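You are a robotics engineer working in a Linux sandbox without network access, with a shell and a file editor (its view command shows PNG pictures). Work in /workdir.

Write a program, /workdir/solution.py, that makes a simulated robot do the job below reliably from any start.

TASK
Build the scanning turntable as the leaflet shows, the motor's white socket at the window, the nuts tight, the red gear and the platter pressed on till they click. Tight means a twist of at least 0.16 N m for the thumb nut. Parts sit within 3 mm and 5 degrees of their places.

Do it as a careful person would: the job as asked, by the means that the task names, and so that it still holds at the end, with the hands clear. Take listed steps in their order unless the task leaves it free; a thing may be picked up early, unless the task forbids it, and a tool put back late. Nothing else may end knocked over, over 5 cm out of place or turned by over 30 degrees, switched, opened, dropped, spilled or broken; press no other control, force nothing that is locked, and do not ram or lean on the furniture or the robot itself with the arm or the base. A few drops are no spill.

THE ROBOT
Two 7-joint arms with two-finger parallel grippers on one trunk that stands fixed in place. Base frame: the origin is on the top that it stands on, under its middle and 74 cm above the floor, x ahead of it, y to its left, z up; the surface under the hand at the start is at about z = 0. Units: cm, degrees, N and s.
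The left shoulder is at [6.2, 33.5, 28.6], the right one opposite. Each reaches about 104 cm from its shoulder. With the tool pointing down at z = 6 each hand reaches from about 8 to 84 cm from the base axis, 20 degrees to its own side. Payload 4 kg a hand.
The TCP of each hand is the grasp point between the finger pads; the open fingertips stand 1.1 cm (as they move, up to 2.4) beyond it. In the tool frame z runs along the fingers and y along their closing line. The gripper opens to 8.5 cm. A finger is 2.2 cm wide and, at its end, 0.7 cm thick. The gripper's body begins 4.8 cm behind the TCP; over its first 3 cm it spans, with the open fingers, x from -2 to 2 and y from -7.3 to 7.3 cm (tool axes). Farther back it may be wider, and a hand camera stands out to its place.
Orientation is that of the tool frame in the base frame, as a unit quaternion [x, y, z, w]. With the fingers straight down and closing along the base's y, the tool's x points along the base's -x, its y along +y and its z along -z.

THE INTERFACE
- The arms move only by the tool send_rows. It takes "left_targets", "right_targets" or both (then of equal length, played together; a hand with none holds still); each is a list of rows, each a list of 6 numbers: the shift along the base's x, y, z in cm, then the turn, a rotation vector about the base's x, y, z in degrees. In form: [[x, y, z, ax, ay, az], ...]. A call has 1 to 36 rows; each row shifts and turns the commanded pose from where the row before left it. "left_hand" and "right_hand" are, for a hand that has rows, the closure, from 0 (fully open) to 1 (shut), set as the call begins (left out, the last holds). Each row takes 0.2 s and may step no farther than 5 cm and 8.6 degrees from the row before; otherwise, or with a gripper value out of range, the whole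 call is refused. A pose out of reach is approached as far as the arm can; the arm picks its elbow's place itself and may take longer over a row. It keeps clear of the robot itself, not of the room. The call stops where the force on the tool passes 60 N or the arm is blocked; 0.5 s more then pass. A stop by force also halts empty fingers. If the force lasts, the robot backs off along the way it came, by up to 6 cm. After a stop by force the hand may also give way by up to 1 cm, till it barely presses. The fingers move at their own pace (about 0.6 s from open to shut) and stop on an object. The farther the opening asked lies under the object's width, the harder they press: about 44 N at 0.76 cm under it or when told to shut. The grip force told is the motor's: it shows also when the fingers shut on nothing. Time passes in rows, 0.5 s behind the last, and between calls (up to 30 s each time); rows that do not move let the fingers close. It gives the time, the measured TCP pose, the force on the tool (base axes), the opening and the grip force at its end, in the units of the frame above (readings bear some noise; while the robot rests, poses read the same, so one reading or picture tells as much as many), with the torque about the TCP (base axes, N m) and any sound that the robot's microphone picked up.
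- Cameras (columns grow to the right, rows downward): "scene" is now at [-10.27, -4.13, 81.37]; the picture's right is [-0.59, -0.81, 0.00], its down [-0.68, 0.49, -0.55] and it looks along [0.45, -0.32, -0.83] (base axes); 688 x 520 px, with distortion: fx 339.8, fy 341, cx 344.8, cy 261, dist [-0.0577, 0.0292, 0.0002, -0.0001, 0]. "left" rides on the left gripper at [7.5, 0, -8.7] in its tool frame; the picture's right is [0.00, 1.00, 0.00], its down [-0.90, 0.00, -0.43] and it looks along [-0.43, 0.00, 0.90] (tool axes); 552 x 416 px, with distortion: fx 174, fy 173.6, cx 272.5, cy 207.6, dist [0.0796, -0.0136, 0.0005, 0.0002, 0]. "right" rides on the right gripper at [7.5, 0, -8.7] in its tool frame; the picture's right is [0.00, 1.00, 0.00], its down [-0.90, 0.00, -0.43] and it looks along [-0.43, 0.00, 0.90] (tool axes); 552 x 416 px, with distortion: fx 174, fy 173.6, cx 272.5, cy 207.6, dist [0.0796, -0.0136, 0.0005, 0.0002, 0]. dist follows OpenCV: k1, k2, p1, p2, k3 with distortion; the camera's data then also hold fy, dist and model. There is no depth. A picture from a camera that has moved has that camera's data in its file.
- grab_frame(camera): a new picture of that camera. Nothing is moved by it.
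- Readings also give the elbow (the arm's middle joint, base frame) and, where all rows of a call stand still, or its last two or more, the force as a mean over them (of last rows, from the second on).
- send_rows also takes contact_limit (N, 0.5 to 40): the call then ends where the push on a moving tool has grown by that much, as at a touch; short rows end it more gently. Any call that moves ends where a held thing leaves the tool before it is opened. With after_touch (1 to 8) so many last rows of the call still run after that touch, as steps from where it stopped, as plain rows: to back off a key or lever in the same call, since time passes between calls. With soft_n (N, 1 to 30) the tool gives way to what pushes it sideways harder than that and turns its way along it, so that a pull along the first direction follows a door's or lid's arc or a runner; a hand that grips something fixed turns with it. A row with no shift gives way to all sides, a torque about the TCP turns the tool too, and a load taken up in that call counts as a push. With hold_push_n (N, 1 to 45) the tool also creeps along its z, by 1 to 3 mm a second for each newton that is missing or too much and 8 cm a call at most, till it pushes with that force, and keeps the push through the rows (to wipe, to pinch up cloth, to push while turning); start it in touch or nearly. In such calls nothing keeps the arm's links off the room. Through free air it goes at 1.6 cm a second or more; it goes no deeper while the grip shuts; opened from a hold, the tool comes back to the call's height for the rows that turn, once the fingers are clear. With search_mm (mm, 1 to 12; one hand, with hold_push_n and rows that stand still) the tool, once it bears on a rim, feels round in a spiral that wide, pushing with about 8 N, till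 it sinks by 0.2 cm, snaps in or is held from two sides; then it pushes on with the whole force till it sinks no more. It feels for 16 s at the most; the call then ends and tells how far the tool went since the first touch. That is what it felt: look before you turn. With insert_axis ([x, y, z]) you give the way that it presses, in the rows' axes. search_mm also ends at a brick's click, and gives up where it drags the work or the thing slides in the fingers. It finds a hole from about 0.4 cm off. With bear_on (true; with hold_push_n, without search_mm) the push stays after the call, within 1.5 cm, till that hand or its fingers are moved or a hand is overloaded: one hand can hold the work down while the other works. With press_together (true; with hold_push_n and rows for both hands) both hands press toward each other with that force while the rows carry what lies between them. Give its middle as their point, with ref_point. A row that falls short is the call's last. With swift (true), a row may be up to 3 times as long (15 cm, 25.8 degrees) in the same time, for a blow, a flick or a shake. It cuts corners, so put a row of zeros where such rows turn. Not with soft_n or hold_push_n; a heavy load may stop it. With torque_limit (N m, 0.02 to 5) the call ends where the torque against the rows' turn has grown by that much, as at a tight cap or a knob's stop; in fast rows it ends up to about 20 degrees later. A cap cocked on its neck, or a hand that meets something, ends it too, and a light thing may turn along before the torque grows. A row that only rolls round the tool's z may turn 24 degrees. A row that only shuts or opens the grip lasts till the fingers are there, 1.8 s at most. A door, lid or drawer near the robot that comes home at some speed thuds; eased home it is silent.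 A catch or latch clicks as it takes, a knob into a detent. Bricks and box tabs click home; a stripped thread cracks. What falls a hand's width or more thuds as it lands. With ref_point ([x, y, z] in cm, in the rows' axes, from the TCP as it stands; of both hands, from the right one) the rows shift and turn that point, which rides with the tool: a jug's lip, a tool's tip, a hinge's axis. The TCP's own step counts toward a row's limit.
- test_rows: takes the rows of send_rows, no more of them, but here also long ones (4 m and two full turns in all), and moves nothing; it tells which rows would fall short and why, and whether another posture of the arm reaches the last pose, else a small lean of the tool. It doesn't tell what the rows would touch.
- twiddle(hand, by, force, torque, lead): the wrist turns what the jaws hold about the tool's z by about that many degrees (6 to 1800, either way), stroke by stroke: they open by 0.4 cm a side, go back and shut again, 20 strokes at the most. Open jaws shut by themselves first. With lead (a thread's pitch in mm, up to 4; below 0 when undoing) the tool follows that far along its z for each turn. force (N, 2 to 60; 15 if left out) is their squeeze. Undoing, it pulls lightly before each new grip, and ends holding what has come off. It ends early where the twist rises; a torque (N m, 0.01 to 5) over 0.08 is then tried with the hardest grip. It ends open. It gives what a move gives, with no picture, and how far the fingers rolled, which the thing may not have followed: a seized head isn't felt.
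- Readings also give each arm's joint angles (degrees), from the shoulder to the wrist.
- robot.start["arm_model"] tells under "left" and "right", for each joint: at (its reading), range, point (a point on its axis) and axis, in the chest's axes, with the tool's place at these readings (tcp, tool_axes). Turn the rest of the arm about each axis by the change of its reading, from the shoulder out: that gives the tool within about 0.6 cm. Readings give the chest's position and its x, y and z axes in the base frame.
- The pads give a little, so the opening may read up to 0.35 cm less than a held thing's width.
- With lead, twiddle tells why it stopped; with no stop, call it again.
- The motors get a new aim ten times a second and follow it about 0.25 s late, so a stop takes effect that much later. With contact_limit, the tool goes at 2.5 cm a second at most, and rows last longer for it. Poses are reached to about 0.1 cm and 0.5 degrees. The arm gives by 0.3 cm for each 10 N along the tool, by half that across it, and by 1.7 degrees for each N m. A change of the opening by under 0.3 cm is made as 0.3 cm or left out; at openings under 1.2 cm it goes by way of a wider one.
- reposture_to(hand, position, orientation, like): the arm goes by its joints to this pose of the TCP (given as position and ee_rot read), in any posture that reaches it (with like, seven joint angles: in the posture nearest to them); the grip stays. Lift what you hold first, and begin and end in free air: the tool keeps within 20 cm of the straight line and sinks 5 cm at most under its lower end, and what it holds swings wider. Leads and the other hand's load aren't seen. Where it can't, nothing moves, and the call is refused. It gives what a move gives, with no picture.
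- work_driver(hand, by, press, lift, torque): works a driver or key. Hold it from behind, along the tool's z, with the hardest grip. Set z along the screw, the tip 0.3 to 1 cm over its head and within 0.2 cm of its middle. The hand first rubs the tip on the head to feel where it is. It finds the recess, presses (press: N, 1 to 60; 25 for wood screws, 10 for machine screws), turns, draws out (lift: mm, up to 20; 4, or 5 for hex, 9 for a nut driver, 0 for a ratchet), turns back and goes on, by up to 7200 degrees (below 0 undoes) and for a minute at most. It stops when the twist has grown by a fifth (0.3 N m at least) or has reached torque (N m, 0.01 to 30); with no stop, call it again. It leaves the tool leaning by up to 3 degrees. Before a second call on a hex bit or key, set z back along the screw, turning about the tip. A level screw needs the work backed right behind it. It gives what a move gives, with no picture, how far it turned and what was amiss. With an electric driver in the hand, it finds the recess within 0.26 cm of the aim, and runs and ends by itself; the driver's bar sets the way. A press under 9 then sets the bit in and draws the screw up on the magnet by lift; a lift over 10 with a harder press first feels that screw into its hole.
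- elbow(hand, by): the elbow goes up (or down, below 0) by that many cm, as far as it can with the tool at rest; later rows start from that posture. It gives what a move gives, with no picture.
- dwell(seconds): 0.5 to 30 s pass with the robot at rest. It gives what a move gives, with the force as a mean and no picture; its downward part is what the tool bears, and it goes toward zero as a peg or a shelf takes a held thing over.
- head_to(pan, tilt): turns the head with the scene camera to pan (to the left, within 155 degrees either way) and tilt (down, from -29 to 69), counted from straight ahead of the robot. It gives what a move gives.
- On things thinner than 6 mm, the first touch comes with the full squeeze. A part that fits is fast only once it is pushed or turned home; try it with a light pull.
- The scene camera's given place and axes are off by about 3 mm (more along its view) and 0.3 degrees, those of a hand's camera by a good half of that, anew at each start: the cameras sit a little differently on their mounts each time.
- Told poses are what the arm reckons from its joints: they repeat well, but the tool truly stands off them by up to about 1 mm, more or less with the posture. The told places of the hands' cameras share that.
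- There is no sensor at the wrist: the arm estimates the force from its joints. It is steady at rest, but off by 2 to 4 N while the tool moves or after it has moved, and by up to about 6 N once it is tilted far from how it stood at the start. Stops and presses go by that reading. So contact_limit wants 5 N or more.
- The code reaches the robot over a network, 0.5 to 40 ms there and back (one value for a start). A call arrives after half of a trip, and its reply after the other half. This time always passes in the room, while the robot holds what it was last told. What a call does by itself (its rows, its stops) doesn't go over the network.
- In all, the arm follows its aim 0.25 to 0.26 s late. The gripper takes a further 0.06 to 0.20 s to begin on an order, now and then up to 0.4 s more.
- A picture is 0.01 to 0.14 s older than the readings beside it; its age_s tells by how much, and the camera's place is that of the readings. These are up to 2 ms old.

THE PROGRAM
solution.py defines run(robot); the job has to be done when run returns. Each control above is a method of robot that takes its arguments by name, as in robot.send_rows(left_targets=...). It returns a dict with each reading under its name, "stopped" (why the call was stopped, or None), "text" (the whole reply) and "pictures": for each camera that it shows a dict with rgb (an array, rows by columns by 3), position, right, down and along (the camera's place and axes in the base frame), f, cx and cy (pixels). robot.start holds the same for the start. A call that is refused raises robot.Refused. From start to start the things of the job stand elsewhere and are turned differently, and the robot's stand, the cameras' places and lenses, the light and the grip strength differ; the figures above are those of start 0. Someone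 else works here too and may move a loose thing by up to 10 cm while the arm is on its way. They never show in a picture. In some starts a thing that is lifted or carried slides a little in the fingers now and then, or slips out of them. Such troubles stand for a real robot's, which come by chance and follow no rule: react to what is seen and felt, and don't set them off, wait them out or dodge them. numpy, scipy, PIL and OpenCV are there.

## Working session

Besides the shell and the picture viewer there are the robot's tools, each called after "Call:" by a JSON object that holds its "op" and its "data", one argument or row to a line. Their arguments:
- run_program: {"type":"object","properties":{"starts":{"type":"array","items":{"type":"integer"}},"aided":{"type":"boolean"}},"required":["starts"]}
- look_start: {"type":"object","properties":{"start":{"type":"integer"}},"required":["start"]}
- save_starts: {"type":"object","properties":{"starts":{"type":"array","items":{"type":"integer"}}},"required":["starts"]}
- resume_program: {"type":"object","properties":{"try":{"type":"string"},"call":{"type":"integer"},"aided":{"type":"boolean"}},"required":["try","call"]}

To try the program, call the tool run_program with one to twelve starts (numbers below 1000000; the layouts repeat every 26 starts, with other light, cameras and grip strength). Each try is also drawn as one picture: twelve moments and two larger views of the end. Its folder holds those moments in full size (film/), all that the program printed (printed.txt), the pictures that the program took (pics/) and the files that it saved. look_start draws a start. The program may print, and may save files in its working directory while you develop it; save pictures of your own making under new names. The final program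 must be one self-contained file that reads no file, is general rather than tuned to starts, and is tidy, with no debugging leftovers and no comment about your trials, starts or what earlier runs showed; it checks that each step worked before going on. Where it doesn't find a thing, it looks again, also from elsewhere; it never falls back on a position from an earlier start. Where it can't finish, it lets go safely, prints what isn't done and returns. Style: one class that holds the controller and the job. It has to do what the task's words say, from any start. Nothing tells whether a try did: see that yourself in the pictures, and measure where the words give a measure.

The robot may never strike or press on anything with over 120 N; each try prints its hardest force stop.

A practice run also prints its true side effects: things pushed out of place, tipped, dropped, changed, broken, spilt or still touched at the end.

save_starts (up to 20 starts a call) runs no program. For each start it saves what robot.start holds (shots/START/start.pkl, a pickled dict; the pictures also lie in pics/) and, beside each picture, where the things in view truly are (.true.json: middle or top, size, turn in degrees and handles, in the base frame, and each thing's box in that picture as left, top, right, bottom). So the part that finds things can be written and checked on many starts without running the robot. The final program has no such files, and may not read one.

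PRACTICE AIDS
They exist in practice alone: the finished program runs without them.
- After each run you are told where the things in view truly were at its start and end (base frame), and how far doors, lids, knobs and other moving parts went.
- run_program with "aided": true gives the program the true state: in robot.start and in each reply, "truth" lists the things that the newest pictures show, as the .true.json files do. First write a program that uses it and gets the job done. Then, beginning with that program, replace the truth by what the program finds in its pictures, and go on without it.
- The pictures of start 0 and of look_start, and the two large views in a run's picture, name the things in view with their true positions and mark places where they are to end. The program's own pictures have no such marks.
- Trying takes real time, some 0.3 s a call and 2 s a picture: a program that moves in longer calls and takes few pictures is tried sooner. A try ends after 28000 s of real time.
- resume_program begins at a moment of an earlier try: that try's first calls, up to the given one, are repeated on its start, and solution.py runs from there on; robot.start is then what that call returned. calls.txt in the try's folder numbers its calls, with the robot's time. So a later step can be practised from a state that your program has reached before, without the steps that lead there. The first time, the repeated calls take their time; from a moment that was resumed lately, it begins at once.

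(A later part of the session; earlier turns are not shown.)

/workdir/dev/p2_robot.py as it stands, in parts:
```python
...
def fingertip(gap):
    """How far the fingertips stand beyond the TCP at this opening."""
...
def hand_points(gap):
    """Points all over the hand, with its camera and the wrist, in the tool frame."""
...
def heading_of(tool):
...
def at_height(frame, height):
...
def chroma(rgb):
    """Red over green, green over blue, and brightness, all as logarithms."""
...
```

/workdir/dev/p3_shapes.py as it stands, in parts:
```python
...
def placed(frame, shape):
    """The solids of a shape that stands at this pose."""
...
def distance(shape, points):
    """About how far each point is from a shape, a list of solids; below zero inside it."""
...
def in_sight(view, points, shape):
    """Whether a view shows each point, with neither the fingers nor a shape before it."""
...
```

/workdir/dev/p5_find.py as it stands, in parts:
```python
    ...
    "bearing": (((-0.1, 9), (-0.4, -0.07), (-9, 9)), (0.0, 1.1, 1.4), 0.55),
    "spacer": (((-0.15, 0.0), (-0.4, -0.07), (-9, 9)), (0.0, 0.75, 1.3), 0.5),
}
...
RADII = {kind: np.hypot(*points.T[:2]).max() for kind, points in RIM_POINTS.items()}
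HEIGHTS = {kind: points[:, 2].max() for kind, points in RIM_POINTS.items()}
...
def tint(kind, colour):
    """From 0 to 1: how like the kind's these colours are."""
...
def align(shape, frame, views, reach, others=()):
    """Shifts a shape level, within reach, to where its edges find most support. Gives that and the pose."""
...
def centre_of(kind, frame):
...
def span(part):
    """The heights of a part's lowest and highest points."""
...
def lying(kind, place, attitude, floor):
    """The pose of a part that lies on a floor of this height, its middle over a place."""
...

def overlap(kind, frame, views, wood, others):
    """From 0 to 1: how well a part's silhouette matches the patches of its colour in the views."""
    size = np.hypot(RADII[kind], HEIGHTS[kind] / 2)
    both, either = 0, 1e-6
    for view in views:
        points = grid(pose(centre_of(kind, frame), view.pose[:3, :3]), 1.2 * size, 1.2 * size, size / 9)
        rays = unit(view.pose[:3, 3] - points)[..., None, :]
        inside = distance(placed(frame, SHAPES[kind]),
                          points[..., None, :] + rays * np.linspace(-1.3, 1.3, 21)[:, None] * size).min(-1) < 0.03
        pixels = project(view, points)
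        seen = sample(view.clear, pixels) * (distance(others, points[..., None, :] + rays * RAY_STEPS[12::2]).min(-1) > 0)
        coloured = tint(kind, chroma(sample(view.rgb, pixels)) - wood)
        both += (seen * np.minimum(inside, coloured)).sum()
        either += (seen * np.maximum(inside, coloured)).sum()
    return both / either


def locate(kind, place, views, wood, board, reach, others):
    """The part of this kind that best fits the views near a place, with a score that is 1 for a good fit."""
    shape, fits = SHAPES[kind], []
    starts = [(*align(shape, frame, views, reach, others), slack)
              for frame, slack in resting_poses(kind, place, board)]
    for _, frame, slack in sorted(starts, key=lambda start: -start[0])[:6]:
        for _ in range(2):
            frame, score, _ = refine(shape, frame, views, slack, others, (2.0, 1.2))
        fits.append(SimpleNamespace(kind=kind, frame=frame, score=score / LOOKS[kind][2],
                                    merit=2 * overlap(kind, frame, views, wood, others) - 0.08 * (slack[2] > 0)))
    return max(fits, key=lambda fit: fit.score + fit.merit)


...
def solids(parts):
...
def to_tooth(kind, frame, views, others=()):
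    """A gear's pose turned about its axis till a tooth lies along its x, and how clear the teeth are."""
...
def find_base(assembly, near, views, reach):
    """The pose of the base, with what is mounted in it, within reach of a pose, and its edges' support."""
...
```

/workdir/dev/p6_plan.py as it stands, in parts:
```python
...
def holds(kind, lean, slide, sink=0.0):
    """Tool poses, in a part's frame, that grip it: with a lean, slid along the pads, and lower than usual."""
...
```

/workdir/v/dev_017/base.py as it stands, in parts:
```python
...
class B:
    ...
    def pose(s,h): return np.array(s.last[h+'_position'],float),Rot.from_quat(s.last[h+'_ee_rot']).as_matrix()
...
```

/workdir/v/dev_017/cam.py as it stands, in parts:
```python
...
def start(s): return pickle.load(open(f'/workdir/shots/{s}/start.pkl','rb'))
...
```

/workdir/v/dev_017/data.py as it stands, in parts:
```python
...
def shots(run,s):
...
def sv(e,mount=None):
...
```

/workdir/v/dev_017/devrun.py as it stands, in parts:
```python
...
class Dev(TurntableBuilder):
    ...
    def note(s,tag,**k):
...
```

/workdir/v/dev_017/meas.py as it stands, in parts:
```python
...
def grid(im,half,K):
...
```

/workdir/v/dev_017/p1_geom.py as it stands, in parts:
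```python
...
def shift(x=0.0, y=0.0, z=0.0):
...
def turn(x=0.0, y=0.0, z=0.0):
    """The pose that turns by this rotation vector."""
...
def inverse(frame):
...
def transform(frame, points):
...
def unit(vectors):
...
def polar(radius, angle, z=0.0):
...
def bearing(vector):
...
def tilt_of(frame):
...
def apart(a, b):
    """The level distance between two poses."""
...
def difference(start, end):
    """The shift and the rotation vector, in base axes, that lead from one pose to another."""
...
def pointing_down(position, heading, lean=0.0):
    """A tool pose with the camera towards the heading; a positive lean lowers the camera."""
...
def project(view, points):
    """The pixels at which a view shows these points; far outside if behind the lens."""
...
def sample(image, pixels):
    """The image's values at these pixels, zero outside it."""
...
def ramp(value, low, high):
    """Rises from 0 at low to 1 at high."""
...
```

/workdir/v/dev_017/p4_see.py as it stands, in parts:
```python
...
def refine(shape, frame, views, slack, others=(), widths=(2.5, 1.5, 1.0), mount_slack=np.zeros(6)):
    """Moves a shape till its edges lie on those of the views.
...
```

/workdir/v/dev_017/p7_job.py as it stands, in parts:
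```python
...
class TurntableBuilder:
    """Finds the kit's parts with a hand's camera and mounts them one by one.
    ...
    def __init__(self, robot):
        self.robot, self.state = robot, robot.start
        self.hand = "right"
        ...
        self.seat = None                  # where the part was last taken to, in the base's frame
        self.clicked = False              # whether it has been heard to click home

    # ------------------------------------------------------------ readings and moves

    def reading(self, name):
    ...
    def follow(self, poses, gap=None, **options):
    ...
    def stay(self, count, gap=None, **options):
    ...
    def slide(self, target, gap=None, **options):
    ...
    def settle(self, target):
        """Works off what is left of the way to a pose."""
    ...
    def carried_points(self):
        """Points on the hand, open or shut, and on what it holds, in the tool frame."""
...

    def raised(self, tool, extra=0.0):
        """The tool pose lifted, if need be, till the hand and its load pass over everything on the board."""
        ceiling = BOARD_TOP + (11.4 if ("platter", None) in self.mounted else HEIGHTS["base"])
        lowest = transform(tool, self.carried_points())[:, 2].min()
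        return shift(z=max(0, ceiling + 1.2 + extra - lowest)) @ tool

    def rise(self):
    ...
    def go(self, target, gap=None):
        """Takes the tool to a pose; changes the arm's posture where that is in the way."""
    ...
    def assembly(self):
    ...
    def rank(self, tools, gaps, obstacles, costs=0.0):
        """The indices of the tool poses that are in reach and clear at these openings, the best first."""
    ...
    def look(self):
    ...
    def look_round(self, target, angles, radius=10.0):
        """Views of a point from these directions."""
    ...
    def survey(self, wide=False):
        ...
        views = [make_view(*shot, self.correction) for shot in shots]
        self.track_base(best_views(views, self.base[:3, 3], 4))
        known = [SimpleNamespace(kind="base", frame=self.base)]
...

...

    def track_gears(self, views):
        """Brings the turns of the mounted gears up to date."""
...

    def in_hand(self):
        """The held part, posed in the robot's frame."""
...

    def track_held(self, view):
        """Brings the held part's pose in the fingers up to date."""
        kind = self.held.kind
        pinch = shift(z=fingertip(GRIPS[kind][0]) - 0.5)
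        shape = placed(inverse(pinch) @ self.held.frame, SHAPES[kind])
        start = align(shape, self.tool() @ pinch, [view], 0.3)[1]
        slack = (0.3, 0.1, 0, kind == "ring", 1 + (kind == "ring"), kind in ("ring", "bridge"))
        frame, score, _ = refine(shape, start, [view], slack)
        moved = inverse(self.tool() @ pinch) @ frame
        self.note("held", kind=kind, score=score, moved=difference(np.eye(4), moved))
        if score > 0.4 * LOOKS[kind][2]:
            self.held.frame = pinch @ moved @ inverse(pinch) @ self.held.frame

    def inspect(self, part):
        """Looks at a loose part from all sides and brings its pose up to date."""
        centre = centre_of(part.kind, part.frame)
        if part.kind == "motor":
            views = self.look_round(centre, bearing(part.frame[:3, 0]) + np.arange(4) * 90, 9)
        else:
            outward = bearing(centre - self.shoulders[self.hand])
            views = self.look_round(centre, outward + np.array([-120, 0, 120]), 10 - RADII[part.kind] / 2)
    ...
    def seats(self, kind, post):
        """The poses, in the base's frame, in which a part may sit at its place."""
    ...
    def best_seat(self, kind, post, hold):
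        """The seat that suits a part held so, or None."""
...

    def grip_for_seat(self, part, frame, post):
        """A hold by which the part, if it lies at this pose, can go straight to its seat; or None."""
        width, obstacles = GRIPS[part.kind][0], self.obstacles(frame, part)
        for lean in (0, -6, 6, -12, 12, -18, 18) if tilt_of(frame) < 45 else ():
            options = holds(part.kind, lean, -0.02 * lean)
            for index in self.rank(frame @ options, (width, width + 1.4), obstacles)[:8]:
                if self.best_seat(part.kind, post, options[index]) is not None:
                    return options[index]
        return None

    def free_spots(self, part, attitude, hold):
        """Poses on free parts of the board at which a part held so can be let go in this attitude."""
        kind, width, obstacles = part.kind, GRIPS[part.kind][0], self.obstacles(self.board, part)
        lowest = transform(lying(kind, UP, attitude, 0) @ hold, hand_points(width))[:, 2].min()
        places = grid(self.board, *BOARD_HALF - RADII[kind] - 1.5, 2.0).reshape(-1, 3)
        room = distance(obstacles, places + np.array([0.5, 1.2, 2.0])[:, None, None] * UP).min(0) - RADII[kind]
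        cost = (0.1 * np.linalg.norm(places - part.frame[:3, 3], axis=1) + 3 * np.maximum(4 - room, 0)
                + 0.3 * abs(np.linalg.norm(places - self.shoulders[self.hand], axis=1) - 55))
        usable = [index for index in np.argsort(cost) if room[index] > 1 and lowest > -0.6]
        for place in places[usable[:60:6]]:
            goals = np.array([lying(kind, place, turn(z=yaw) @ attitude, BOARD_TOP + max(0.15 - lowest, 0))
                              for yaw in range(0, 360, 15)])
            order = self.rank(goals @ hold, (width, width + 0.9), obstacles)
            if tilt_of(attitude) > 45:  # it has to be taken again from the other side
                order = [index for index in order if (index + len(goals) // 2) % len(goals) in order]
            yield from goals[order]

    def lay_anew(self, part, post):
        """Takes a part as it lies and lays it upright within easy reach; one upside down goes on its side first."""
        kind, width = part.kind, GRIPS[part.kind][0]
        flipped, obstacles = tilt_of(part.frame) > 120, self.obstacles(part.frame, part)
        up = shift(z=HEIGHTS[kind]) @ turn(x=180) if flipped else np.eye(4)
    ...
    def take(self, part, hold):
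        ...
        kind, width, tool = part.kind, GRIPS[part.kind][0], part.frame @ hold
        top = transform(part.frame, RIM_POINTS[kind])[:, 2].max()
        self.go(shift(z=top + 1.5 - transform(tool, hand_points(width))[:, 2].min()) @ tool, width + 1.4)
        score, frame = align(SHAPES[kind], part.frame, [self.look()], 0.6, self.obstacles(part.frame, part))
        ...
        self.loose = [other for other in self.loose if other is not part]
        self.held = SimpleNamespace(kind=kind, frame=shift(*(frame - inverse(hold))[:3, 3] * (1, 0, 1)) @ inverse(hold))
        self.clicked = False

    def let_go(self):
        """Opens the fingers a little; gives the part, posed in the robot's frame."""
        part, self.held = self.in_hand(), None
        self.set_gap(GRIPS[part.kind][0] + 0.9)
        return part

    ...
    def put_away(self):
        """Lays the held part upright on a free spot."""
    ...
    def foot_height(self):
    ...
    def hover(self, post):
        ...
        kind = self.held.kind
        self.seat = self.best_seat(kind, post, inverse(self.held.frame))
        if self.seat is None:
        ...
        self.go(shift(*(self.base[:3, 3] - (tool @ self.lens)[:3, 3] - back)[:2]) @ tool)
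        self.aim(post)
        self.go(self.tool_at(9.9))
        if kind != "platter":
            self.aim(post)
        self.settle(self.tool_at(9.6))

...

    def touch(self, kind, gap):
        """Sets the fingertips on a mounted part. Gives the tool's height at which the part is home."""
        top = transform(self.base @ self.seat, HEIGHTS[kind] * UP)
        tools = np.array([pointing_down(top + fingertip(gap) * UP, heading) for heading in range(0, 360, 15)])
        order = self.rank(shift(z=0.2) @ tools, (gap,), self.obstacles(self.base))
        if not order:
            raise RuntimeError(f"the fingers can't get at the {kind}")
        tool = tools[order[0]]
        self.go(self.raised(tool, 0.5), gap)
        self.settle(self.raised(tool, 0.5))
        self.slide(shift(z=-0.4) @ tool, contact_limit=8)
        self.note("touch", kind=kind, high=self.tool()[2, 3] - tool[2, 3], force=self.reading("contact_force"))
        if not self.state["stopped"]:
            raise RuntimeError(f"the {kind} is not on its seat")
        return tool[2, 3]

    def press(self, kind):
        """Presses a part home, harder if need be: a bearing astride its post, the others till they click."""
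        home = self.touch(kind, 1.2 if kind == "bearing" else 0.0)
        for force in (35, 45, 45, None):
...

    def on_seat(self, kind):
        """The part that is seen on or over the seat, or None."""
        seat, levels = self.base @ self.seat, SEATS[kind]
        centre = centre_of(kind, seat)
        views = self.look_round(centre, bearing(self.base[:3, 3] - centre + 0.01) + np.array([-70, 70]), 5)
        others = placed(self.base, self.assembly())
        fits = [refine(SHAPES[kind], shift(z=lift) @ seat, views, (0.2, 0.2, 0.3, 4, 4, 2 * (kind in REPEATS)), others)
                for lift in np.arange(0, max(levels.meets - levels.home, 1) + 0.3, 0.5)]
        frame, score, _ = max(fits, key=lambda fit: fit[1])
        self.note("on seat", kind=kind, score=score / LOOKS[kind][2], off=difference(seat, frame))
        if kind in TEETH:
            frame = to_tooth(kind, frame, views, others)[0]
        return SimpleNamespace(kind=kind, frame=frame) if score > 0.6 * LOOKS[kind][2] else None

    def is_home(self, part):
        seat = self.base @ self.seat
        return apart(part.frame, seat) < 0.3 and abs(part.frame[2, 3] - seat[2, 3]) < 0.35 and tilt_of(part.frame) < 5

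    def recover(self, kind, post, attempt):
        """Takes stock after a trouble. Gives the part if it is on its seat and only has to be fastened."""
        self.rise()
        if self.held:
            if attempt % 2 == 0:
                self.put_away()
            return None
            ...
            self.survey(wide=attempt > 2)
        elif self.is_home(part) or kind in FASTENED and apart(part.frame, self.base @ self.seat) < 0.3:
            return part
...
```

```bash
cd /workdir/dev; cat > ed.py <<'E'
import re
def sub(f,a,b,n=1):
    s=open(f).read(); assert s.count(a)>=1,(f,a); assert n!=1 or s.count(a)==1,(f,a,s.count(a)); open(f,'w').write(s.replace(a,b))
def meth(name,new,f='/workdir/dev/p7_job.py'):
    """replace a whole method (or top-level function)"""
    s=open(f).read(); m=re.search(r'^( *)def %s\(.*?(?=\n\n+(?: {0,4}(?:def |# -|@|class )|[A-Z#])|\Z)'%name,s,re.S|re.M); assert m,name
    open(f,'w').write(s[:m.start()]+new.strip('\n')+s[m.end():])
J='/workdir/dev/p7_job.py'
E
python3 - <<'E'
from ed import *
sub(J,'''        self.clicked = False              # whether it has been heard to click home
''','''        self.clicked = False              # whether it has been heard to click home
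        self.ceiling = BOARD_TOP + HEIGHTS["base"]  # the height of the highest thing on the board
''')
meth('raised','''
    def raised(self, tool, extra=0.0):
        """The tool pose lifted, if need be, till the hand and its load pass over everything on the board."""
        lowest = transform(tool, self.carried_points())[:, 2].min()
        return shift(z=max(0, self.ceiling + 1.2 + extra - lowest)) @ tool
''')
meth('track_base','''
    def track_base(self, views, cover=()):
        """Brings the base's pose up to date. Where it isn't at its place, looks round for it and tells so."""
        cover = [*cover, *solids([self.in_hand()] if self.held else [])]
        frame = align(self.assembly(), self.base, views, 0.9, cover)[1]
        frame, score, _ = refine(self.assembly(), frame, views, (0.5, 0.5, 0, 0, 0, 3), cover)
        self.note("base", score=score, moved=difference(self.base, frame)[[0, 1, 5]])
        there = score > 0.3
        if not there:
            views = self.look_round(self.base[:3, 3] + 5 * UP, heading_of(self.tool()) + np.array([0, 120, 240]), 6)
            frame, score = find_base(self.assembly(), self.base, views, 12)
            self.note("base anew", score=score, moved=difference(self.base, frame)[[0, 1, 5]])
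            if score < 0.3:
                raise RuntimeError("the base is not to be seen")
        self.base = frame
        return there
''')
meth('track_gears','''
    def track_gears(self, views, cover):
        """Brings the turns of the mounted gears up to date."""
        for part in self.mounted.values():
            if part.kind in TEETH:
                others = placed(self.base, solids(other for other in self.mounted.values() if other is not part))
                frame, clear = to_tooth(part.kind, self.base @ part.frame, views, others + cover)
                self.note("teeth", kind=part.kind, clear=clear, turn=difference(self.base @ part.frame, frame)[5])
                if clear > 0.8:
                    part.frame = inverse(self.base) @ frame
''')
meth('track_held','''
    def track_held(self, view):
        """Brings the held part's pose in the fingers up to date, and checks that it hasn't slid in them."""
        kind, before = self.held.kind, self.in_hand().frame
        pinch = self.tool() @ shift(z=fingertip(GRIPS[kind][0]) - 0.5)
        shape = placed(inverse(pinch) @ before, SHAPES[kind])
        droop, twist = kind == "ring", kind in ("ring", "bridge")
        near, score, _ = refine(shape, align(shape, pinch, [view], 0.2)[1], [view], (0.3, 0.1, 0, droop, 1, twist))
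        far = align(shape, pinch, [view], 0.9)[1]
        for _ in range(3):
            far, far_score, _ = refine(shape, far, [view], (0.4, 0.1, 0.4, 2 * droop, 3, twist))
        near, far = (moved @ inverse(pinch) @ before for moved in (near, far))
        way = np.linalg.norm(transform(far, RIM_POINTS[kind]) - transform(before, RIM_POINTS[kind]), axis=1).max()
        self.held.slid = way > 0.35 + RADII[kind] / 40 and far_score > score + 0.03 or apart(near, before) > 0.35
        self.note("held", kind=kind, score=score / LOOKS[kind][2], moved=difference(before, near), far=far_score / LOOKS[kind][2], way=way)
        if max(score, far_score) > 0.4 * LOOKS[kind][2]:
            self.held.frame = inverse(self.tool()) @ (far if self.held.slid else near)
        if self.held.slid:
            raise RuntimeError(f"the {kind} has slid in the fingers")
''')
sub(J,'bearing(part.frame[:3, 0]) + np.arange(4) * 90, 9)','bearing(part.frame[:3, 0]) + np.arange(4) * 90, 11)')
meth('grip_for_seat','''
    def grip_for_seat(self, part, frame, post):
        """A hold by which the part, if it lies at this pose, can go straight to its seat; or None."""
        width, obstacles = GRIPS[part.kind][0], self.obstacles(frame, part)
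        leans = (0,) if part.kind == "ring" else (0, -6, 6, -12, 12, -18, 18)  # a slanted pinch lets the ring droop
        for lean in leans if tilt_of(frame) < 45 else ():
            options = holds(part.kind, lean, -0.02 * lean)
            for index in self.rank(frame @ options, (width, width + 1.4), obstacles)[:8]:
                if self.best_seat(part.kind, post, options[index]) is not None:
                    return options[index]
        return None
''')
meth('free_spots','''
    def free_spots(self, part, attitude, hold):
        """Poses on free parts of the board at which a part held so can be let go in this attitude."""
        kind, width, obstacles = part.kind, GRIPS[part.kind][0], self.obstacles(self.board, part)
        lowest = transform(lying(kind, UP, attitude, 0) @ hold, hand_points(width))[:, 2].min()
        places = grid(self.board, *BOARD_HALF - min(RADII[kind], 3) - 1.5, 1.5).reshape(-1, 3)
        room = distance(obstacles, places + np.array([0.3, 1.2, 2.0, 3.0])[:, None, None] * UP + UP * 0).min(0) - RADII[kind]
        cost = (0.1 * np.linalg.norm(places - part.frame[:3, 3], axis=1) + 3 * np.maximum(4 - room, 0)
                + 0.3 * abs(np.linalg.norm(places - self.shoulders[self.hand], axis=1) - 55))
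        cost[(room < 0.5) | (lowest < -0.6)] = np.inf
        for _ in range(14):
            if np.isfinite(cost.min()):
                place = places[cost.argmin()]
                cost[np.linalg.norm(places - place, axis=1) < 4] = np.inf
                goals = np.array([lying(kind, place, turn(z=yaw) @ attitude, BOARD_TOP + max(0.15 - lowest, 0))
                                  for yaw in range(0, 360, 15)])
                order = self.rank(goals @ hold, (width, width + 0.9), obstacles)
                if tilt_of(attitude) > 45:  # it has to be taken again from the other side
                    order = [index for index in order if (index + len(goals) // 2) % len(goals) in order]
                yield from goals[order[:1 if kind in ("ring", "platter") else None]]
''')
sub(J,'''        top = transform(part.frame, RIM_POINTS[kind])[:, 2].max()
        self.go(shift(z=top + 1.5 -''','''        self.go(shift(z=span(part)[1] + 1.5 -''')
sub(J,'''        self.held = SimpleNamespace(kind=kind, frame=shift(*(frame - inverse(hold))[:3, 3] * (1, 0, 1)) @ inverse(hold))
''','''        frame = shift(*(frame - inverse(hold))[:3, 3] * (1, 0, 1)) @ inverse(hold)
        self.held = SimpleNamespace(kind=kind, frame=frame, hold=hold, slid=False)
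''')
sub(J,'''        part, self.held = self.in_hand(), None
''','''        part, self.held = self.in_hand(), None
        self.ceiling = max(BOARD_TOP + HEIGHTS["base"], span(part)[1])
''')
meth('aim','''
    def aim(self, post, closely):
        """Looks at the base and, if closely, at the held part and the gears. Brings the seat up to date."""
        view = self.look()
        if closely:
            self.track_held(view)
        if not self.track_base([view]):
            raise RuntimeError("the base has been moved")
        if closely and self.held.kind in ("planet", "ring"):
            self.track_gears([view], solids([self.in_hand()]))
        self.seat = max(self.seats(self.held.kind, post), key=lambda seat: seat[:3, 0] @ self.seat[:3, 0])
''')
sub(J,'self.seat = self.best_seat(kind, post, inverse(self.held.frame))','self.seat = self.best_seat(kind, post, self.held.hold)')
sub(J,'''        self.aim(post)
        self.go(self.tool_at(9.9))
        if kind != "platter":
            self.aim(post)
''','''        self.aim(post, True)
        self.go(self.tool_at(9.9))
        if kind != "platter":
            self.aim(post, kind != "ring")
''')
meth('tool_at','''
    def tool_at(self, height, offset=np.eye(4)):
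        """The tool pose that has the held part over its seat, its foot at this height over the base's."""
        return self.base @ at_height(self.seat, height) @ offset @ inverse(self.held.frame)
''')
meth('lower','''
    def rock_in(self):
        """Lowers the ring while it rocks about its axis and circles a little, so that its teeth find the planets'."""
        heights = np.r_[np.arange(6.85, 6.0, -0.035), np.arange(6.0, 5.29, -0.07)]
        count, size = np.arange(len(heights)), ramp(heights, 5.5, 6.1)
        self.follow([self.tool_at(height, shift(*circle) @ turn(z=yaw)) for height, circle, yaw
                     in zip(heights, polar(0.1 * size, 75 * count), 3.5 * size * np.sin(count * np.pi / 4))], contact_limit=8)

    def sink(self):
        """Lowers the held part towards its seat till it meets something."""
        kind, levels = self.held.kind, SEATS[self.held.kind]
        outward = shift(*unit(self.seat[:3, 3] @ self.seat[:3, :3] * (1, 1, 0)) * 0.2 * (kind == "planet"))
        if levels.meets < 8.5:
            self.slide(self.tool_at(levels.meets + 0.6, outward), contact_limit=8)
        if self.foot_height() > levels.meets + 0.95:
            return
        self.settle(self.tool_at(levels.meets + 0.25, outward))
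        if kind == "ring":
            return self.rock_in()
        if kind == "planet":
            self.slide(self.tool_at(6.4, outward), contact_limit=6)
            if self.foot_height() < 6.55:
                self.settle(self.tool_at(6.35))
        self.slide(self.tool_at(levels.release - 0.1), contact_limit=7)

    def lower(self):
        """Puts the held part on its seat, feeling for the way in where it meets something, and lets go."""
        kind, levels = self.held.kind, SEATS[self.held.kind]
        self.sink()
        self.note("lowered", kind=kind, foot=self.foot_height(), off=difference(self.base @ self.seat, self.in_hand().frame)[:2], force=self.reading("contact_force"))
        if self.foot_height() > levels.entered and kind != "ring":
            self.stay(5, hold_push_n=10, search_mm=3, insert_axis=[0, 0, -1])
            self.note("searched", foot=self.foot_height(), off=difference(self.base @ self.seat, self.in_hand().frame)[:2], text=self.state["stopped"])
        if self.foot_height() > levels.entered:
            raise RuntimeError(f"the {kind} did not go onto its seat")
        if kind in ("bearing", "motor") and self.foot_height() > levels.home + 0.1:
            self.slide(shift(z=levels.home - self.foot_height()) @ self.tool(), contact_limit=22)
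            self.note("pushed", foot=self.foot_height(), force=self.reading("contact_force"))
        return self.let_go()
''')
meth('touch','''
    def touch(self, kind, gap):
        """Sets the fingertips on a mounted part. Gives the tool's height at which the part is home."""
        top = shift(z=HEIGHTS[kind] + fingertip(gap)) @ self.seat
        tools = np.array([top @ pointing_down((0, 0, 0), heading) for heading in range(0, 360, 15)])
        order = self.rank(shift(z=0.2) @ self.base @ tools, (gap,), self.obstacles(self.base))
        if not order:
            raise RuntimeError(f"the fingers can't get at the {kind}")
        self.go(self.raised(self.base @ tools[order[0]], 0.3), gap)
        if kind != "platter" and not self.track_base([self.look()], placed(self.base @ self.seat, SHAPES[kind])):
            raise RuntimeError("the base has been moved")
        tool = self.base @ tools[order[0]]
        self.settle(self.raised(tool, 0.3))
        self.slide(shift(z=-0.4) @ tool, contact_limit=8)
        self.note("touch", kind=kind, high=self.tool()[2, 3] - tool[2, 3], force=self.reading("contact_force"))
        if self.tool()[2, 3] < tool[2, 3] - 0.3:
            raise RuntimeError(f"the {kind} is not on its seat")
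        return tool[2, 3]
''')
meth('on_seat','''
    def on_seat(self, kind):
        """The part that is seen on or near the seat, or None."""
        levels, centre = SEATS[kind], centre_of(kind, self.base @ self.seat)
        angles = bearing(self.base[:3, 3] - centre + 0.01) + np.array([-70, 70])
        views = self.look_round(centre, angles, 4 + RADII[kind])
        if not self.track_base(views, placed(self.base @ self.seat, SHAPES[kind])):
            raise RuntimeError("the base has been moved")
        seat, others, fits = self.base @ self.seat, placed(self.base, self.assembly()), []
        for lift in np.arange(0, max(levels.meets - levels.home, 1) + 0.3, 0.5):
            for reach in (0.05, 1.5) if RADII[kind] > 2 else (0.05,):
                frame = align(SHAPES[kind], shift(z=lift) @ seat, views, reach, others)[1]
                for _ in range(1 + (reach > 1)):
                    frame, score, _ = refine(SHAPES[kind], frame, views, (0.2, 0.2, 0.3, 4, 4, 2 * (kind in REPEATS)), others)
                fits.append((score / LOOKS[kind][2] - 0.05 * reach, frame))
        score, frame = max(fits, key=lambda fit: fit[0])
        self.note("on seat", kind=kind, score=score, off=difference(seat, frame))
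        if kind in TEETH:
            frame = to_tooth(kind, frame, views, others)[0]
        if kind == "planet":
            self.track_gears(views, placed(frame, SHAPES[kind]))
        return SimpleNamespace(kind=kind, frame=frame) if score > 0.6 else None
''')
sub(J,'''            if attempt % 2 == 0:
                self.put_away()''','''            if self.held.slid or attempt % 2 == 0:
                self.put_away()
                self.seat = None''')
sub(J,' * UP + UP * 0)',' * UP)')
E
cat > t18.py <<'E'
# on_seat offline on recorded views + ring re-lay planning from recorded states
from data import *
import devrun,time
def job(e):
    r=SimpleNamespace(start={'right_position':e['tool'][:3,3],'right_ee_rot':Rotation.from_matrix(e['tool'][:3,:3]).as_quat(),'time':0})
    j=TurntableBuilder(r); 
    for k in ('board','wood','base','correction','loose','mounted','held','pegs','seat','lens','room'): setattr(j,k,e[k])
    return j
if __name__=='__main__':
  for s in (52,54,55,64,71,72):
    A=shots(17,s); out=[]
    for i,e in enumerate(A[:-1]):
        if e['who'][-3:]==['on_seat','look_round','look'] and A[i+1]['who']==e['who'] and A[i-1]['who']!=e['who']:
            j=job(e); j.held=None
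            kind=next(k for k in SEATS for p in (range(3) if COUNTS[k]==3 else [None]) if (k,p) not in j.mounted)
            j.look_round=lambda *a:[sv(e),sv(A[i+1])]; N={}; j.note=lambda t,**k:N.setdefault(t,k)
            t0=time.time()
            try: p=j.on_seat(kind); ok=p is not None and j.is_home(p)
            except RuntimeError as x: ok=str(x)
            o=N.get('on seat',{'score':0,'off':np.zeros(6)})
            if ok is not True or kind in('ring','platter','bridge') or N['base']['score']<.42 or o['score']<.75: print(s,i,kind,ok,'base',round(N['base']['score'],2),N['base']['moved'].round(2),'part',round(o['score'],2),o['off'].round(2),round(time.time()-t0,1))
E
python3 t18.py
```

```text
52 21 motor True base 0.61 [-0.01 -0.03  0.2 ] part 1.44 [ 0.07 -0.03  0.05 -0.04 -0.47 -0.39] 0.7
52 29 sun True base 0.64 [ 0.02  0.   -0.15] part 1.12 [ 0.04 -0.02  0.06 -0.42 -0.25 -0.  ] 0.3
52 37 spacer True base 0.64 [-0.   -0.01 -0.02] part 1.32 [ 0.03  0.01  0.03 -0.1   1.    0.  ] 0.5
52 45 spacer True base 0.63 [ 0.01 -0.01  0.19] part 1.28 [-0.02  0.02 -0.02  0.23 -0.39  0.  ] 0.4
52 53 spacer True base 0.62 [-0.    0.01  0.06] part 1.43 [-0.02 -0.   -0.04  0.   -1.04 -0.  ] 0.5
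52 61 bearing True base 0.62 [0.   0.   0.01] part 1.18 [ 0.01  0.02  0.04 -0.42  0.3   0.  ] 0.6
52 69 bearing True base 0.63 [0.05 0.03 0.06] part 1.23 [ 0.01  0.01  0.01  0.09  0.8  -0.  ] 0.7
52 77 bearing True base 0.61 [-0.01 -0.01 -0.16] part 1.21 [ 0.04  0.02 -0.05  0.59  0.33  0.  ] 0.8
52 85 planet True base 0.62 [ 0.01 -0.03  0.05] part 0.97 [0.03 0.08 0.01 1.04 0.02 0.  ] 1.0
52 93 planet True base 0.58 [0.03 0.01 0.01] part 0.93 [ 0.    0.04  0.08 -0.35  0.35  0.  ] 1.0
52 101 planet True base 0.58 [ 0.01 -0.05  0.11] part 0.97 [ 0.03 -0.01 -0.02 -0.59 -0.41 -0.  ] 1.2
52 111 ring True base 0.46 [-0.17 -0.28  1.06] part 1.1 [-0.01 -0.04 -0.03 -0.66  0.58  0.  ] 2.4
52 113 ring True base 0.46 [-0.18 -0.28  1.  ] part 1.11 [-0.01 -0.03 -0.02 -0.83 -0.19 -0.  ] 2.3
52 116 ring True base 0.5 [-0.17 -0.29  0.96] part 1.06 [-0.01 -0.03 -0.06 -1.16  0.17  0.  ] 2.3
52 119 ring True base 0.49 [-0.18 -0.27  0.86] part 1.0 [ 0.01 -0.03 -0.05 -1.09  0.59 -0.  ] 2.3
52 122 ring True base 0.5 [-0.18 -0.3   0.99] part 1.07 [-0.01 -0.04 -0.05 -0.67 -0.17  0.  ] 2.3
52 125 ring True base 0.5 [-0.17 -0.3   0.98] part 1.08 [-0.01 -0.03 -0.03 -0.98 -0.12 -0.  ] 2.2
54 21 motor True base 0.55 [0.03 0.01 0.48] part 1.37 [-0.02  0.03  0.16 -0.73  0.09 -0.06] 0.6
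54 29 sun True base 0.58 [0.04 0.01 0.06] part 1.07 [-0.04 -0.    0.04 -0.24  0.52  0.  ] 0.3
54 37 spacer True base 0.58 [ 0.05 -0.02  0.43] part 1.23 [-0.09  0.04 -0.11  0.05 -0.67  0.  ] 0.4
54 45 spacer True base 0.59 [-0.02  0.04  0.4 ] part 1.31 [-0.04  0.04 -0.01 -0.96 -1.12 -0.  ] 0.5
54 53 spacer True base 0.58 [ 0.04  0.01 -0.18] part 1.28 [ 0.02 -0.02 -0.16  1.3  -0.79  0.  ] 0.5
54 61 bearing True base 0.58 [-0.23 -0.07  1.26] part 1.12 [ 0.03  0.03  0.1   0.12 -0.25 -0.  ] 0.6
54 63 bearing True base 0.57 [-0.25 -0.06  1.12] part 1.19 [ 0.01 -0.01  0.05 -0.42 -0.35 -0.  ] 0.6
54 65 bearing True base 0.57 [-0.25 -0.06  1.21] part 1.14 [ 0.03  0.03  0.07 -0.07 -0.44  0.  ] 0.6
54 67 bearing True base 0.57 [-0.25 -0.05  1.11] part 1.19 [ 0.01  0.    0.14 -0.43  0.18 -0.  ] 0.6
54 69 bearing True base 0.56 [-0.25 -0.06  1.21] part 1.12 [ 0.03  0.03  0.16 -0.05 -0.5   0.  ] 0.7
54 77 bearing True base 0.58 [ 0.03  0.01 -0.58] part 1.16 [ 0.01  0.    0.12 -0.85  0.3   0.  ] 0.7
54 85 bearing True base 0.57 [0.01 0.08 0.99] part 1.26 [ 0.    0.05  0.04  1.59  1.82 -0.  ] 0.8
54 93 planet True base 0.6 [0.03 0.01 0.25] part 0.96 [-0.02  0.01  0.07  0.1   1.64  0.  ] 0.9
54 101 planet True base 0.56 [-0.02  0.02  0.35] part 0.96 [ 0.03 -0.05  0.14 -1.39 -0.68 -0.  ] 1.0
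54 109 planet True base 0.55 [0.05 0.06 0.06] part 1.08 [ 0.03  0.   -0.    0.85 -0.72  0.  ] 1.1
54 119 ring True base 0.42 [-0.04  0.09  0.1 ] part 1.04 [-0.03  0.01 -0.01 -0.68 -0.38 -0.  ] 2.3
54 127 bridge True base 0.49 [-0.01  0.01 -0.37] part 1.03 [ 0.05 -0.    0.1  -1.2   0.07  0.59] 3.2
54 135 nut True base 0.55 [-0.02 -0.09  0.46] part 0.71 [-0.01 -0.02  0.06 -1.61  1.9  -0.  ] 1.4
54 143 nut True base 0.54 [ 0.03 -0.06 -0.22] part 0.69 [-0.03 -0.02  0.12 -0.11  1.07 -0.  ] 1.6
54 151 nut True base 0.56 [0.1  0.05 0.07] part 0.63 [-0.01 -0.01  0.05 -0.68  0.34  0.  ] 1.7
54 158 platter the base is not to be seen base 0.27 [ 0.3  -0.79  0.  ] part 0 [0. 0. 0. 0. 0. 0.] 25.2
55 21 motor True base 0.64 [-0.02 -0.04  0.2 ] part 1.46 [ 0.04  0.03  0.05 -0.14 -0.19 -0.33] 0.7
55 29 sun True base 0.64 [ 0.02  0.01 -0.11] part 1.09 [ 0.1   0.05  0.    0.18 -0.73 -0.  ] 0.4
55 37 spacer True base 0.61 [-0.02  0.02  0.05] part 1.26 [-0.01 -0.04 -0.02  0.95  0.32  0.  ] 0.5
55 45 spacer True base 0.6 [ 0.03 -0.02  0.09] part 1.34 [ 0.02  0.05  0.04 -0.04  0.88 -0.  ] 0.5
55 53 spacer True base 0.61 [ 0.02 -0.01 -0.04] part 1.49 [-0.05  0.02 -0.02 -1.11 -1.08  0.  ] 0.5
55 61 bearing True base 0.61 [ 0.02 -0.01 -0.1 ] part 1.21 [-0.    0.02  0.07 -0.39  0.5  -0.  ] 0.6
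55 69 bearing True base 0.61 [-0.19 -0.06 -0.42] part 1.2 [0.01 0.01 0.06 0.46 0.83 0.  ] 0.7
55 77 bearing True base 0.6 [-0.03  0.01 -0.03] part 1.25 [ 0.05  0.01 -0.08  1.38 -0.04 -0.  ] 0.7
55 85 planet True base 0.6 [-0.01 -0.02  0.1 ] part 0.96 [0.02 0.04 0.08 0.45 0.09 0.  ] 0.9
55 93 planet True base 0.59 [ 0.01 -0.    0.07] part 0.95 [-0.02  0.02  0.06 -0.6   1.05  0.  ] 1.0
55 105 planet True base 0.58 [-0.03  0.01  0.17] part 1.04 [ 0.01 -0.    0.05 -0.25 -0.7   0.  ] 1.1
64 21 motor True base 0.58 [ 0.09 -0.67 -0.57] part 1.25 [-0.05  0.01  0.14 -0.3   0.55  0.02] 0.6
64 23 motor True base 0.56 [ 0.1  -0.65 -0.59] part 1.27 [-0.02 -0.    0.22 -0.32 -0.15  0.13] 0.7
71 26 motor True base 0.54 [ 0.01 -0.01  0.  ] part 1.28 [ 0.05  0.02  0.08 -0.47 -0.22  0.05] 0.6
71 34 sun True base 0.56 [ 0.   -0.01 -0.03] part 0.96 [ 0.06  0.04  0.04  0.01  0.06 -0.  ] 0.3
71 42 spacer True base 0.56 [ 0.01 -0.03 -0.24] part 1.37 [ 0.    0.03 -0.13 -0.45  0.78  0.  ] 0.5
71 50 spacer True base 0.54 [ 0.03 -0.03  0.41] part 1.27 [-0.   -0.04 -0.07  1.69  0.59  0.  ] 0.5
71 58 spacer True base 0.56 [ 0.01 -0.03  0.04] part 1.14 [-0.02  0.02 -0.04 -0.7  -0.07  0.  ] 0.5
71 66 bearing True base 0.54 [ 0.01 -0.05  0.32] part 1.31 [0.01 0.04 0.02 0.8  0.06 0.  ] 0.6
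71 74 bearing True base 0.55 [-0.02 -0.05  0.2 ] part 1.13 [-0.03  0.04  0.08  0.87  0.45  0.  ] 0.7
71 82 bearing True base 0.54 [-0.09 -0.12 -0.39] part 1.16 [ 0.03  0.01  0.13 -0.88  0.23 -0.  ] 0.8
71 90 planet True base 0.54 [ 0.05 -0.01  0.5 ] part 1.02 [ 0.03 -0.01  0.1  -0.62 -0.18  0.  ] 0.9
71 98 planet True base 0.54 [ 0.01 -0.    0.41] part 1.06 [ 0.02  0.02  0.1   0.52  1.18 -0.  ] 1.0
71 120 planet True base 0.53 [0.04 0.01 0.05] part 0.93 [-0.   -0.04  0.12 -1.03  0.63 -0.  ] 1.2
71 128 ring False base 0.41 [-0.   -0.01  0.3 ] part 0.81 [ 0.01 -0.01  0.93 -1.12  2.47 -0.  ] 2.3
71 130 ring False base 0.42 [-0.    0.    0.33] part 0.78 [ 0.01 -0.02  0.98 -1.    1.2   0.  ] 2.3
72 21 motor True base 0.57 [0.01 0.04 0.85] part 1.3 [-0.03  0.    0.22  0.08  0.31 -0.75] 0.6
72 29 sun True base 0.6 [0.01 0.02 0.49] part 0.96 [-0.05  0.02  0.02 -0.6   0.45 -0.  ] 0.4
72 37 spacer True base 0.61 [-0.01 -0.    0.43] part 1.14 [-0.01 -0.05 -0.12  0.08  0.67 -0.  ] 0.5
72 45 spacer True base 0.56 [-0.01  0.03  0.41] part 1.08 [ 0.   -0.07 -0.07  0.23 -0.65 -0.  ] 0.5
72 53 spacer True base 0.58 [ 0.03 -0.02  0.05] part 1.33 [ 0.02 -0.08 -0.08  0.98  0.42  0.  ] 0.5
72 61 bearing True base 0.61 [ 0.02  0.02 -0.03] part 1.14 [ 0.02 -0.01  0.22 -1.07 -0.36 -0.  ] 0.7
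72 69 bearing True base 0.6 [ 0.01 -0.03 -0.94] part 1.05 [ 0.04 -0.06  0.14 -0.97 -0.36 -0.  ] 0.7
72 77 bearing True base 0.57 [-0.03  0.    0.33] part 1.17 [-0.04  0.02  0.1  -0.3   0.13  0.  ] 0.8
72 85 planet False base 0.58 [ 0.04  0.03 -0.14] part 1.03 [ 0.03  0.22  1.01  1.47 -2.56  0.  ] 0.9
72 87 planet False base 0.58 [ 0.05  0.02 -0.1 ] part 1.03 [ 0.04  0.22  1.02  1.57 -3.31  0.  ] 0.9
72 92 planet True base 0.61 [0.02 0.03 0.02] part 0.96 [-0.04 -0.02  0.16 -0.93  1.34  0.  ] 0.8
72 100 planet True base 0.58 [0.   0.01 0.26] part 0.95 [ 0.03 -0.02  0.14 -0.57 -1.49  0.  ] 1.0
72 108 planet True base 0.55 [-0.   -0.01  0.19] part 1.02 [0.02 0.02 0.15 1.23 0.65 0.  ] 1.1
72 116 ring True base 0.47 [ 0.05 -0.03  0.04] part 0.99 [ 0.04 -0.01 -0.02 -0.11  0.24  0.  ] 2.2
72 128 bridge True base 0.49 [ 0.02  0.   -0.03] part 1.03 [-0.07  0.03  0.08  0.81  0.28  0.13] 3.0
72 136 nut True base 0.53 [-0.19 -0.06 -0.5 ] part 0.78 [-0.04 -0.07  0.04 -3.49  1.09 -0.  ] 1.4
72 144 nut True base 0.51 [ 0.03  0.01 -0.34] part 0.77 [-0.03 -0.06  0.03 -2.38  0.16 -0.  ] 1.4
72 150 nut False base 0.52 [ 0.06  0.04 -0.83] part 0.18 [-0.09 -0.07 -0.01 -0.09 -0.42  0.  ] 1.5
72 168 nut True base 0.55 [-0.04 -0.02 -0.4 ] part 0.61 [-0.04 -0.01  0.09 -0.    1.46  0.  ] 1.5
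72 175 platter the base is not to be seen base 0.29 [-0.04 -1.15 -0.  ] part 0 [0. 0. 0. 0. 0. 0.] 23.7
```

```bash
cd /workdir/dev; python3 - <<'E'
from ed import *
sub(J,'''        if not self.track_base(views, placed(self.base @ self.seat, SHAPES[kind])):
            raise RuntimeError("the base has been moved")
        seat, others''','''        self.follow_base(views, kind)
        seat, others''')
sub(J,'''        if kind != "platter" and not self.track_base([self.look()], placed(self.base @ self.seat, SHAPES[kind])):
            raise RuntimeError("the base has been moved")
''','''        self.follow_base([self.look()], kind)
''')
sub(J,'''        if not self.track_base([view]):
            raise RuntimeError("the base has been moved")
        if closely and''','''        self.follow_base([view])
        if closely and''')
sub(J,'''    def track_gears(self''','''    def follow_base(self, views, seated=None):
        """The same in the midst of a step, with a part of this kind on the seat. The platter hides the base."""
        cover = placed(self.base @ self.seat, SHAPES[seated]) if seated else []
        if seated != "platter" and not self.track_base(views, cover):
            raise RuntimeError("the base has been moved")

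    def track_gears(self''')
sub(J,'if score > 0.6 else None','if score > 0.5 else None')
meth('is_home','''
    def is_centred(self, part):
        return apart(part.frame, self.base @ self.seat) < (0.6 if part.kind == "platter" else 0.3)

    def is_home(self, part):
        return self.is_centred(part) and abs(span(part)[1] - (self.base @ self.seat)[2, 3] - HEIGHTS[part.kind]) < 0.42
''')
sub(J,'''self.is_home(part) or kind in FASTENED and apart(part.frame, self.base @ self.seat) < 0.3:''','''self.is_home(part) or kind in FASTENED and self.is_centred(part):''')
E
cat > t19.py <<'E'
from t18 import *
import collections
R=collections.defaultdict(list); steps=[(k,p) for k in SEATS for p in (range(3) if COUNTS[k]==3 else [None])]
for s in (54,72):
    A=shots(17,s)
    for i,e in enumerate(A[:-1]):
        if e['who'][-3:]==['on_seat','look_round','look'] and A[i+1]['who']==e['who'] and A[i-1]['who']!=e['who']:
            j=job(e); j.held=None; n=len(j.mounted); kind,post=steps[n]
            j.look_round=lambda *a:[sv(e),sv(A[i+1])]; N={}; j.note=lambda t,**k:N.update({t:k})
            p=j.on_seat(kind); R[kind].append(f"{N['on seat']['score']:.2f}{'H' if p and j.is_home(p) else '-'}")
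            if kind=='platter': print(N['on seat']['off'].round(2))
            elif p and j.is_home(p):
                j.mounted=dict(j.mounted); j.mounted[kind,post]=SimpleNamespace(kind=kind,frame=inverse(j.base)@p.frame)
                k2,p2=steps[n+1]; j.seat=j.seats(k2,p2)[0]; p=j.on_seat(k2); R['absent '+k2].append(f"{N['on seat']['score']:.2f}{'H' if p and j.is_home(p) else '-'}")
for k,v in R.items(): print(k,*v)
for s in (55,71):
    e=[e for e in shots(17,s) if e['who'][-3:]==['fetch','take','look'] and len(e['mounted'])==11][0]
    j=job(e); part=[p for p in j.loose if p.kind=='ring'][0]; j.take=lambda *a:0; j.lay_down=lambda g:g; j.note=lambda t,**k:print(t,{a:devrun.fmt(b) for a,b in k.items()})
    t0=time.time(); print(j.grip_for_seat(part,part.frame,None), devrun.fmt(j.lay_anew(part,None)),time.time()-t0)
E
python3 t19.py
```

```text
[ 0.12 -1.01  0.65 -6.29 -0.55  0.03]
[-0.24 -1.05  0.79 -4.88  1.9  -0.02]
motor 1.37H 1.30H
absent sun 0.12- 0.14-
sun 1.07H 0.96H
absent spacer 0.41- 0.63H 0.85H 0.42- 0.80H 0.96H
spacer 1.23H 1.31H 1.28H 1.14H 1.08H 1.33H
absent bearing 0.38- 0.34- 0.40- 0.40- 0.30- 0.30- 0.45- 0.26- 0.44- 0.31-
bearing 1.12H 1.19H 1.14H 1.19H 1.12H 1.16H 1.26H 1.14H 1.05H 1.17H
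absent planet 0.34- 0.34- 0.38- 0.45- 0.33- 0.38-
planet 0.96H 0.96H 1.08H 1.03- 1.03- 0.96H 0.95H 1.02H
absent ring 0.62- 0.75H
ring 1.04H 0.99H
absent bridge 0.18- 0.15-
bridge 1.03H 1.03H
absent nut 0.08- 0.37- 0.17- 0.14- 0.26- 0.21-
nut 0.71H 0.69H 0.63H 0.78H 0.77H 0.18- 0.61H
absent platter 0.33- 0.28-
platter 1.22- 0.89-
relay {'way': '[-12.00 0.00 0.00]', 'pick': '[27.46 -25.21 5.21 yaw116.9 tilt168]', 'put': '[33.24 -31.50 5.21 yaw75.0 tilt168]'}
None [26.69 -29.21 1.20 yaw-45.0 tilt0] 0.2898142337799072
relay {'way': '[12.00 0.00 0.00]', 'pick': '[25.51 -28.89 5.21 yaw60.0 tilt168]', 'put': '[23.74 -36.11 5.21 yaw-0.0 tilt168]'}
None [23.22 -29.19 1.20 yaw-60.0 tilt0] 0.2553398609161377
```

```bash
cd /workdir/dev; python3 - <<'E'
from ed import *
F='p5_find.py'
meth('overlap','''
def overlap(kind, frame, views, wood, others):
    """From 0 to 1: how much of a part's silhouette has its colour, and how well the two patches match."""
    size = np.hypot(RADII[kind], HEIGHTS[kind] / 2)
    both, whole, either = 0, 1e-6, 1e-6
    for view in views:
        points = grid(pose(centre_of(kind, frame), view.pose[:3, :3]), 1.2 * size, 1.2 * size, size / 12)
        depths = np.linspace(1.3, -1.3, 41)[:, None] * size
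        rays = points[..., None, :] + unit(view.pose[:3, 3] - points)[..., None, :] * depths
        within = distance(placed(frame, SHAPES[kind]), rays) < 0.03
        inside = within.any(-1)
        front = np.take_along_axis(rays, np.where(inside, within.argmax(-1), 14)[..., None, None], -2)[..., 0, :]
        seen = in_sight(view, front, others)
        coloured = tint(kind, chroma(sample(view.rgb, project(view, points))) - wood)
        both += (seen * inside * coloured).sum()
        whole += (seen * inside).sum()
        either += (seen * np.maximum(inside, coloured)).sum()
    return both / whole, both / either
''',F)
sub(F,'merit=2 * overlap(kind, frame, views, wood, others) - 0.08','merit=2 * overlap(kind, frame, views, wood, others)[1] - 0.08')
sub(F,'"spacer": (((-0.15, 0.0), (-0.4, -0.07), (-9, 9))','"spacer": (((-0.15, 0.0), (-0.4, -0.07), (-0.7, 9))')
sub(J,'''        self.note("on seat", kind=kind, score=score, off=difference(seat, frame))''','''        coloured = overlap(kind, frame, views, self.wood, others)[0]
        self.note("on seat", kind=kind, score=score, colour=coloured, off=difference(seat, frame))''')
E
sed -i "s/{N\['on seat'\]\['score'\]:.2f}/{N['on seat']['score']:.2f}\/{N['on seat']['colour']:.2f}/g; s/for s in (54,72)/for s in (54,71,72)/; /^for s in (55,71)/,\$d" t19.py; python3 t19.py; head -30 t9.py t12.py | cut -c1-200
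```

```text
[ 0.12 -1.01  0.65 -6.29 -0.55  0.03]
[-0.24 -1.05  0.79 -4.88  1.9  -0.02]
motor 1.37/0.90H 1.28/0.86H 1.30/0.91H
absent sun 0.12/0.00- 0.12/0.00- 0.14/0.00-
sun 1.07/0.72H 0.96/0.72H 0.96/0.68H
absent spacer 0.41/0.12- 0.63/0.00H 0.85/0.00H 0.76/0.05H 0.57/0.16H 0.33/0.00- 0.42/0.21- 0.80/0.07H 0.96/0.03H
spacer 1.23/0.75H 1.31/0.83H 1.28/0.88H 1.37/0.91H 1.27/0.75H 1.14/0.91H 1.14/0.83H 1.08/0.81H 1.33/0.89H
absent bearing 0.38/0.72- 0.34/0.75- 0.40/0.77- 0.40/0.77- 0.30/0.75- 0.30/0.71- 0.45/0.84- 0.39/0.65- 0.30/0.73- 0.31/0.70- 0.26/0.80- 0.44/0.80- 0.31/0.77-
bearing 1.12/0.92H 1.19/0.88H 1.14/0.91H 1.19/0.90H 1.12/0.92H 1.16/0.88H 1.26/0.89H 1.31/0.86H 1.13/0.92H 1.16/0.90H 1.14/0.93H 1.05/0.89H 1.17/0.91H
absent planet 0.34/0.00- 0.34/0.00- 0.38/0.00- 0.43/0.00- 0.35/0.00- 0.36/0.00- 0.45/0.00- 0.33/0.00- 0.38/0.00-
planet 0.96/0.71H 0.96/0.76H 1.08/0.71H 1.02/0.71H 1.06/0.69H 0.93/0.76H 1.03/0.71- 1.03/0.71- 0.96/0.75H 0.95/0.77H 1.02/0.81H
absent ring 0.62/0.00- 0.70/0.00H 0.75/0.00H
ring 1.04/0.92H 0.81/0.86- 0.78/0.85- 0.99/0.88H
absent bridge 0.18/0.00- 0.15/0.00-
bridge 1.03/0.93H 1.03/0.94H
absent nut 0.08/0.34- 0.37/0.40- 0.17/0.32- 0.14/0.17- 0.26/0.41- 0.21/0.30-
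nut 0.71/0.88H 0.69/0.91H 0.63/0.92H 0.78/0.70H 0.77/0.70H 0.18/0.40- 0.61/0.92H
absent platter 0.33/0.01- 0.28/0.02-
platter 1.22/0.99- 0.89/0.99-
==> t9.py <==
from data import *
mounts=pickle.load(open('mounts.pkl','rb'))
def views_for(d,s,c,n,lo=.72,hi=.96,R=1.5):
    allv=[view_of(e,mounts[s]) for e in d['log']]
    good=[v for v in allv if sample(v.clear,project(v,c+polar(R,[0,90,180,270]))).min()>.99 and lo<unit(v.pose[:3,3]-c)[2]<hi]
    return sorted(good,key=lambda v:np.linalg.norm(v.pose[:3,3]-c))[:n]
def ev(shape,D,sp):
    w=[]
    for F,vs,_ in D:
        for v in vs:
            u=seen_from(F,v); p,a=edges_seen(shape,u,(),sp); w.append(support(u,*normals(u,p,a)))
    return np.concatenate(w).mean()
D=[]; DS=[]
for s in (29,34,47,32,45):
    d=data(s)
    for t in d['things']:
        c=np.array(t['centre'])
        if t['name']=='thumb nut' and t['tilt']>2:
            out=-d['board'][:3,1]; F=shift(*c)@turn(*t['tilt']*np.cross(UP,out))@shift(z=-.7)
            D.append([F,views_for(d,s,c,6),[.2,.2,.2,3,3,0]])
        if t['name']=='sun gear': DS.append([true_pose(t),views_for(d,s,c,5,R=2),[.2,.2,0,0,0,0]])
f=lambda r,h,c,ch,hole,h2:[prism(r,ch,h,hole),prism(c,0,ch,h2),prism(.5,.15,1.25,crisp=False)]; x=np.array([1.2,1.4,.7,.55,.4,.42])
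for step in (.06,.04,.02,.02):
    for e in D:
        for _ in range(2): e[0]=refine(f(*x),*e)[0]
    best=ev(f(*x),D,.1)
    for i in range(len(x)):
        for sg in (1,-1):
            for _ in range(3):
                y=x.copy(); y[i]+=sg*step; c=ev(f(*y),D,.1)

==> t12.py <==
from data import *
for s in (64,55):
    S=shots(16,s); I=np.eye(4); base=S[14]['base']; ms=(0.2,0.2,0.3,0.2,0.2,0.2)
    print(s,'used',difference(I,S[14]['correction']).round(2))
    def cal(idx,shape=SHAPES['base']):
        vs=[sv(S[i],I) for i in idx]
        F,sc,M=refine(shape,base,vs,(1,1,.02,.1,.1,3),(),(4,3,2,1.5,1,1),ms); print(idx,round(sc,2),difference(I,M).round(2),F[:3,3].round(2))
        return F,M
    cal([10,11,12,13]); cal([10,11,12]); F,M=cal(list(range(18))); cal(list(range(10)))
    for i in range(18):
        v=sv(S[i],M); G,sc,_=refine(SHAPES['base'],F,[v],(.5,.5,0,0,0,3))
        if sc>.2: print(i,round(sc,2),difference(F,G)[[0,1,5]].round(2),'cam',(v.pose[:3,3]-F[:3,3]).round(0),'hd',round(heading_of(S[i]['tool'])),np.round(S[i]['joints']),S[i]['pic']['age_s'])
```

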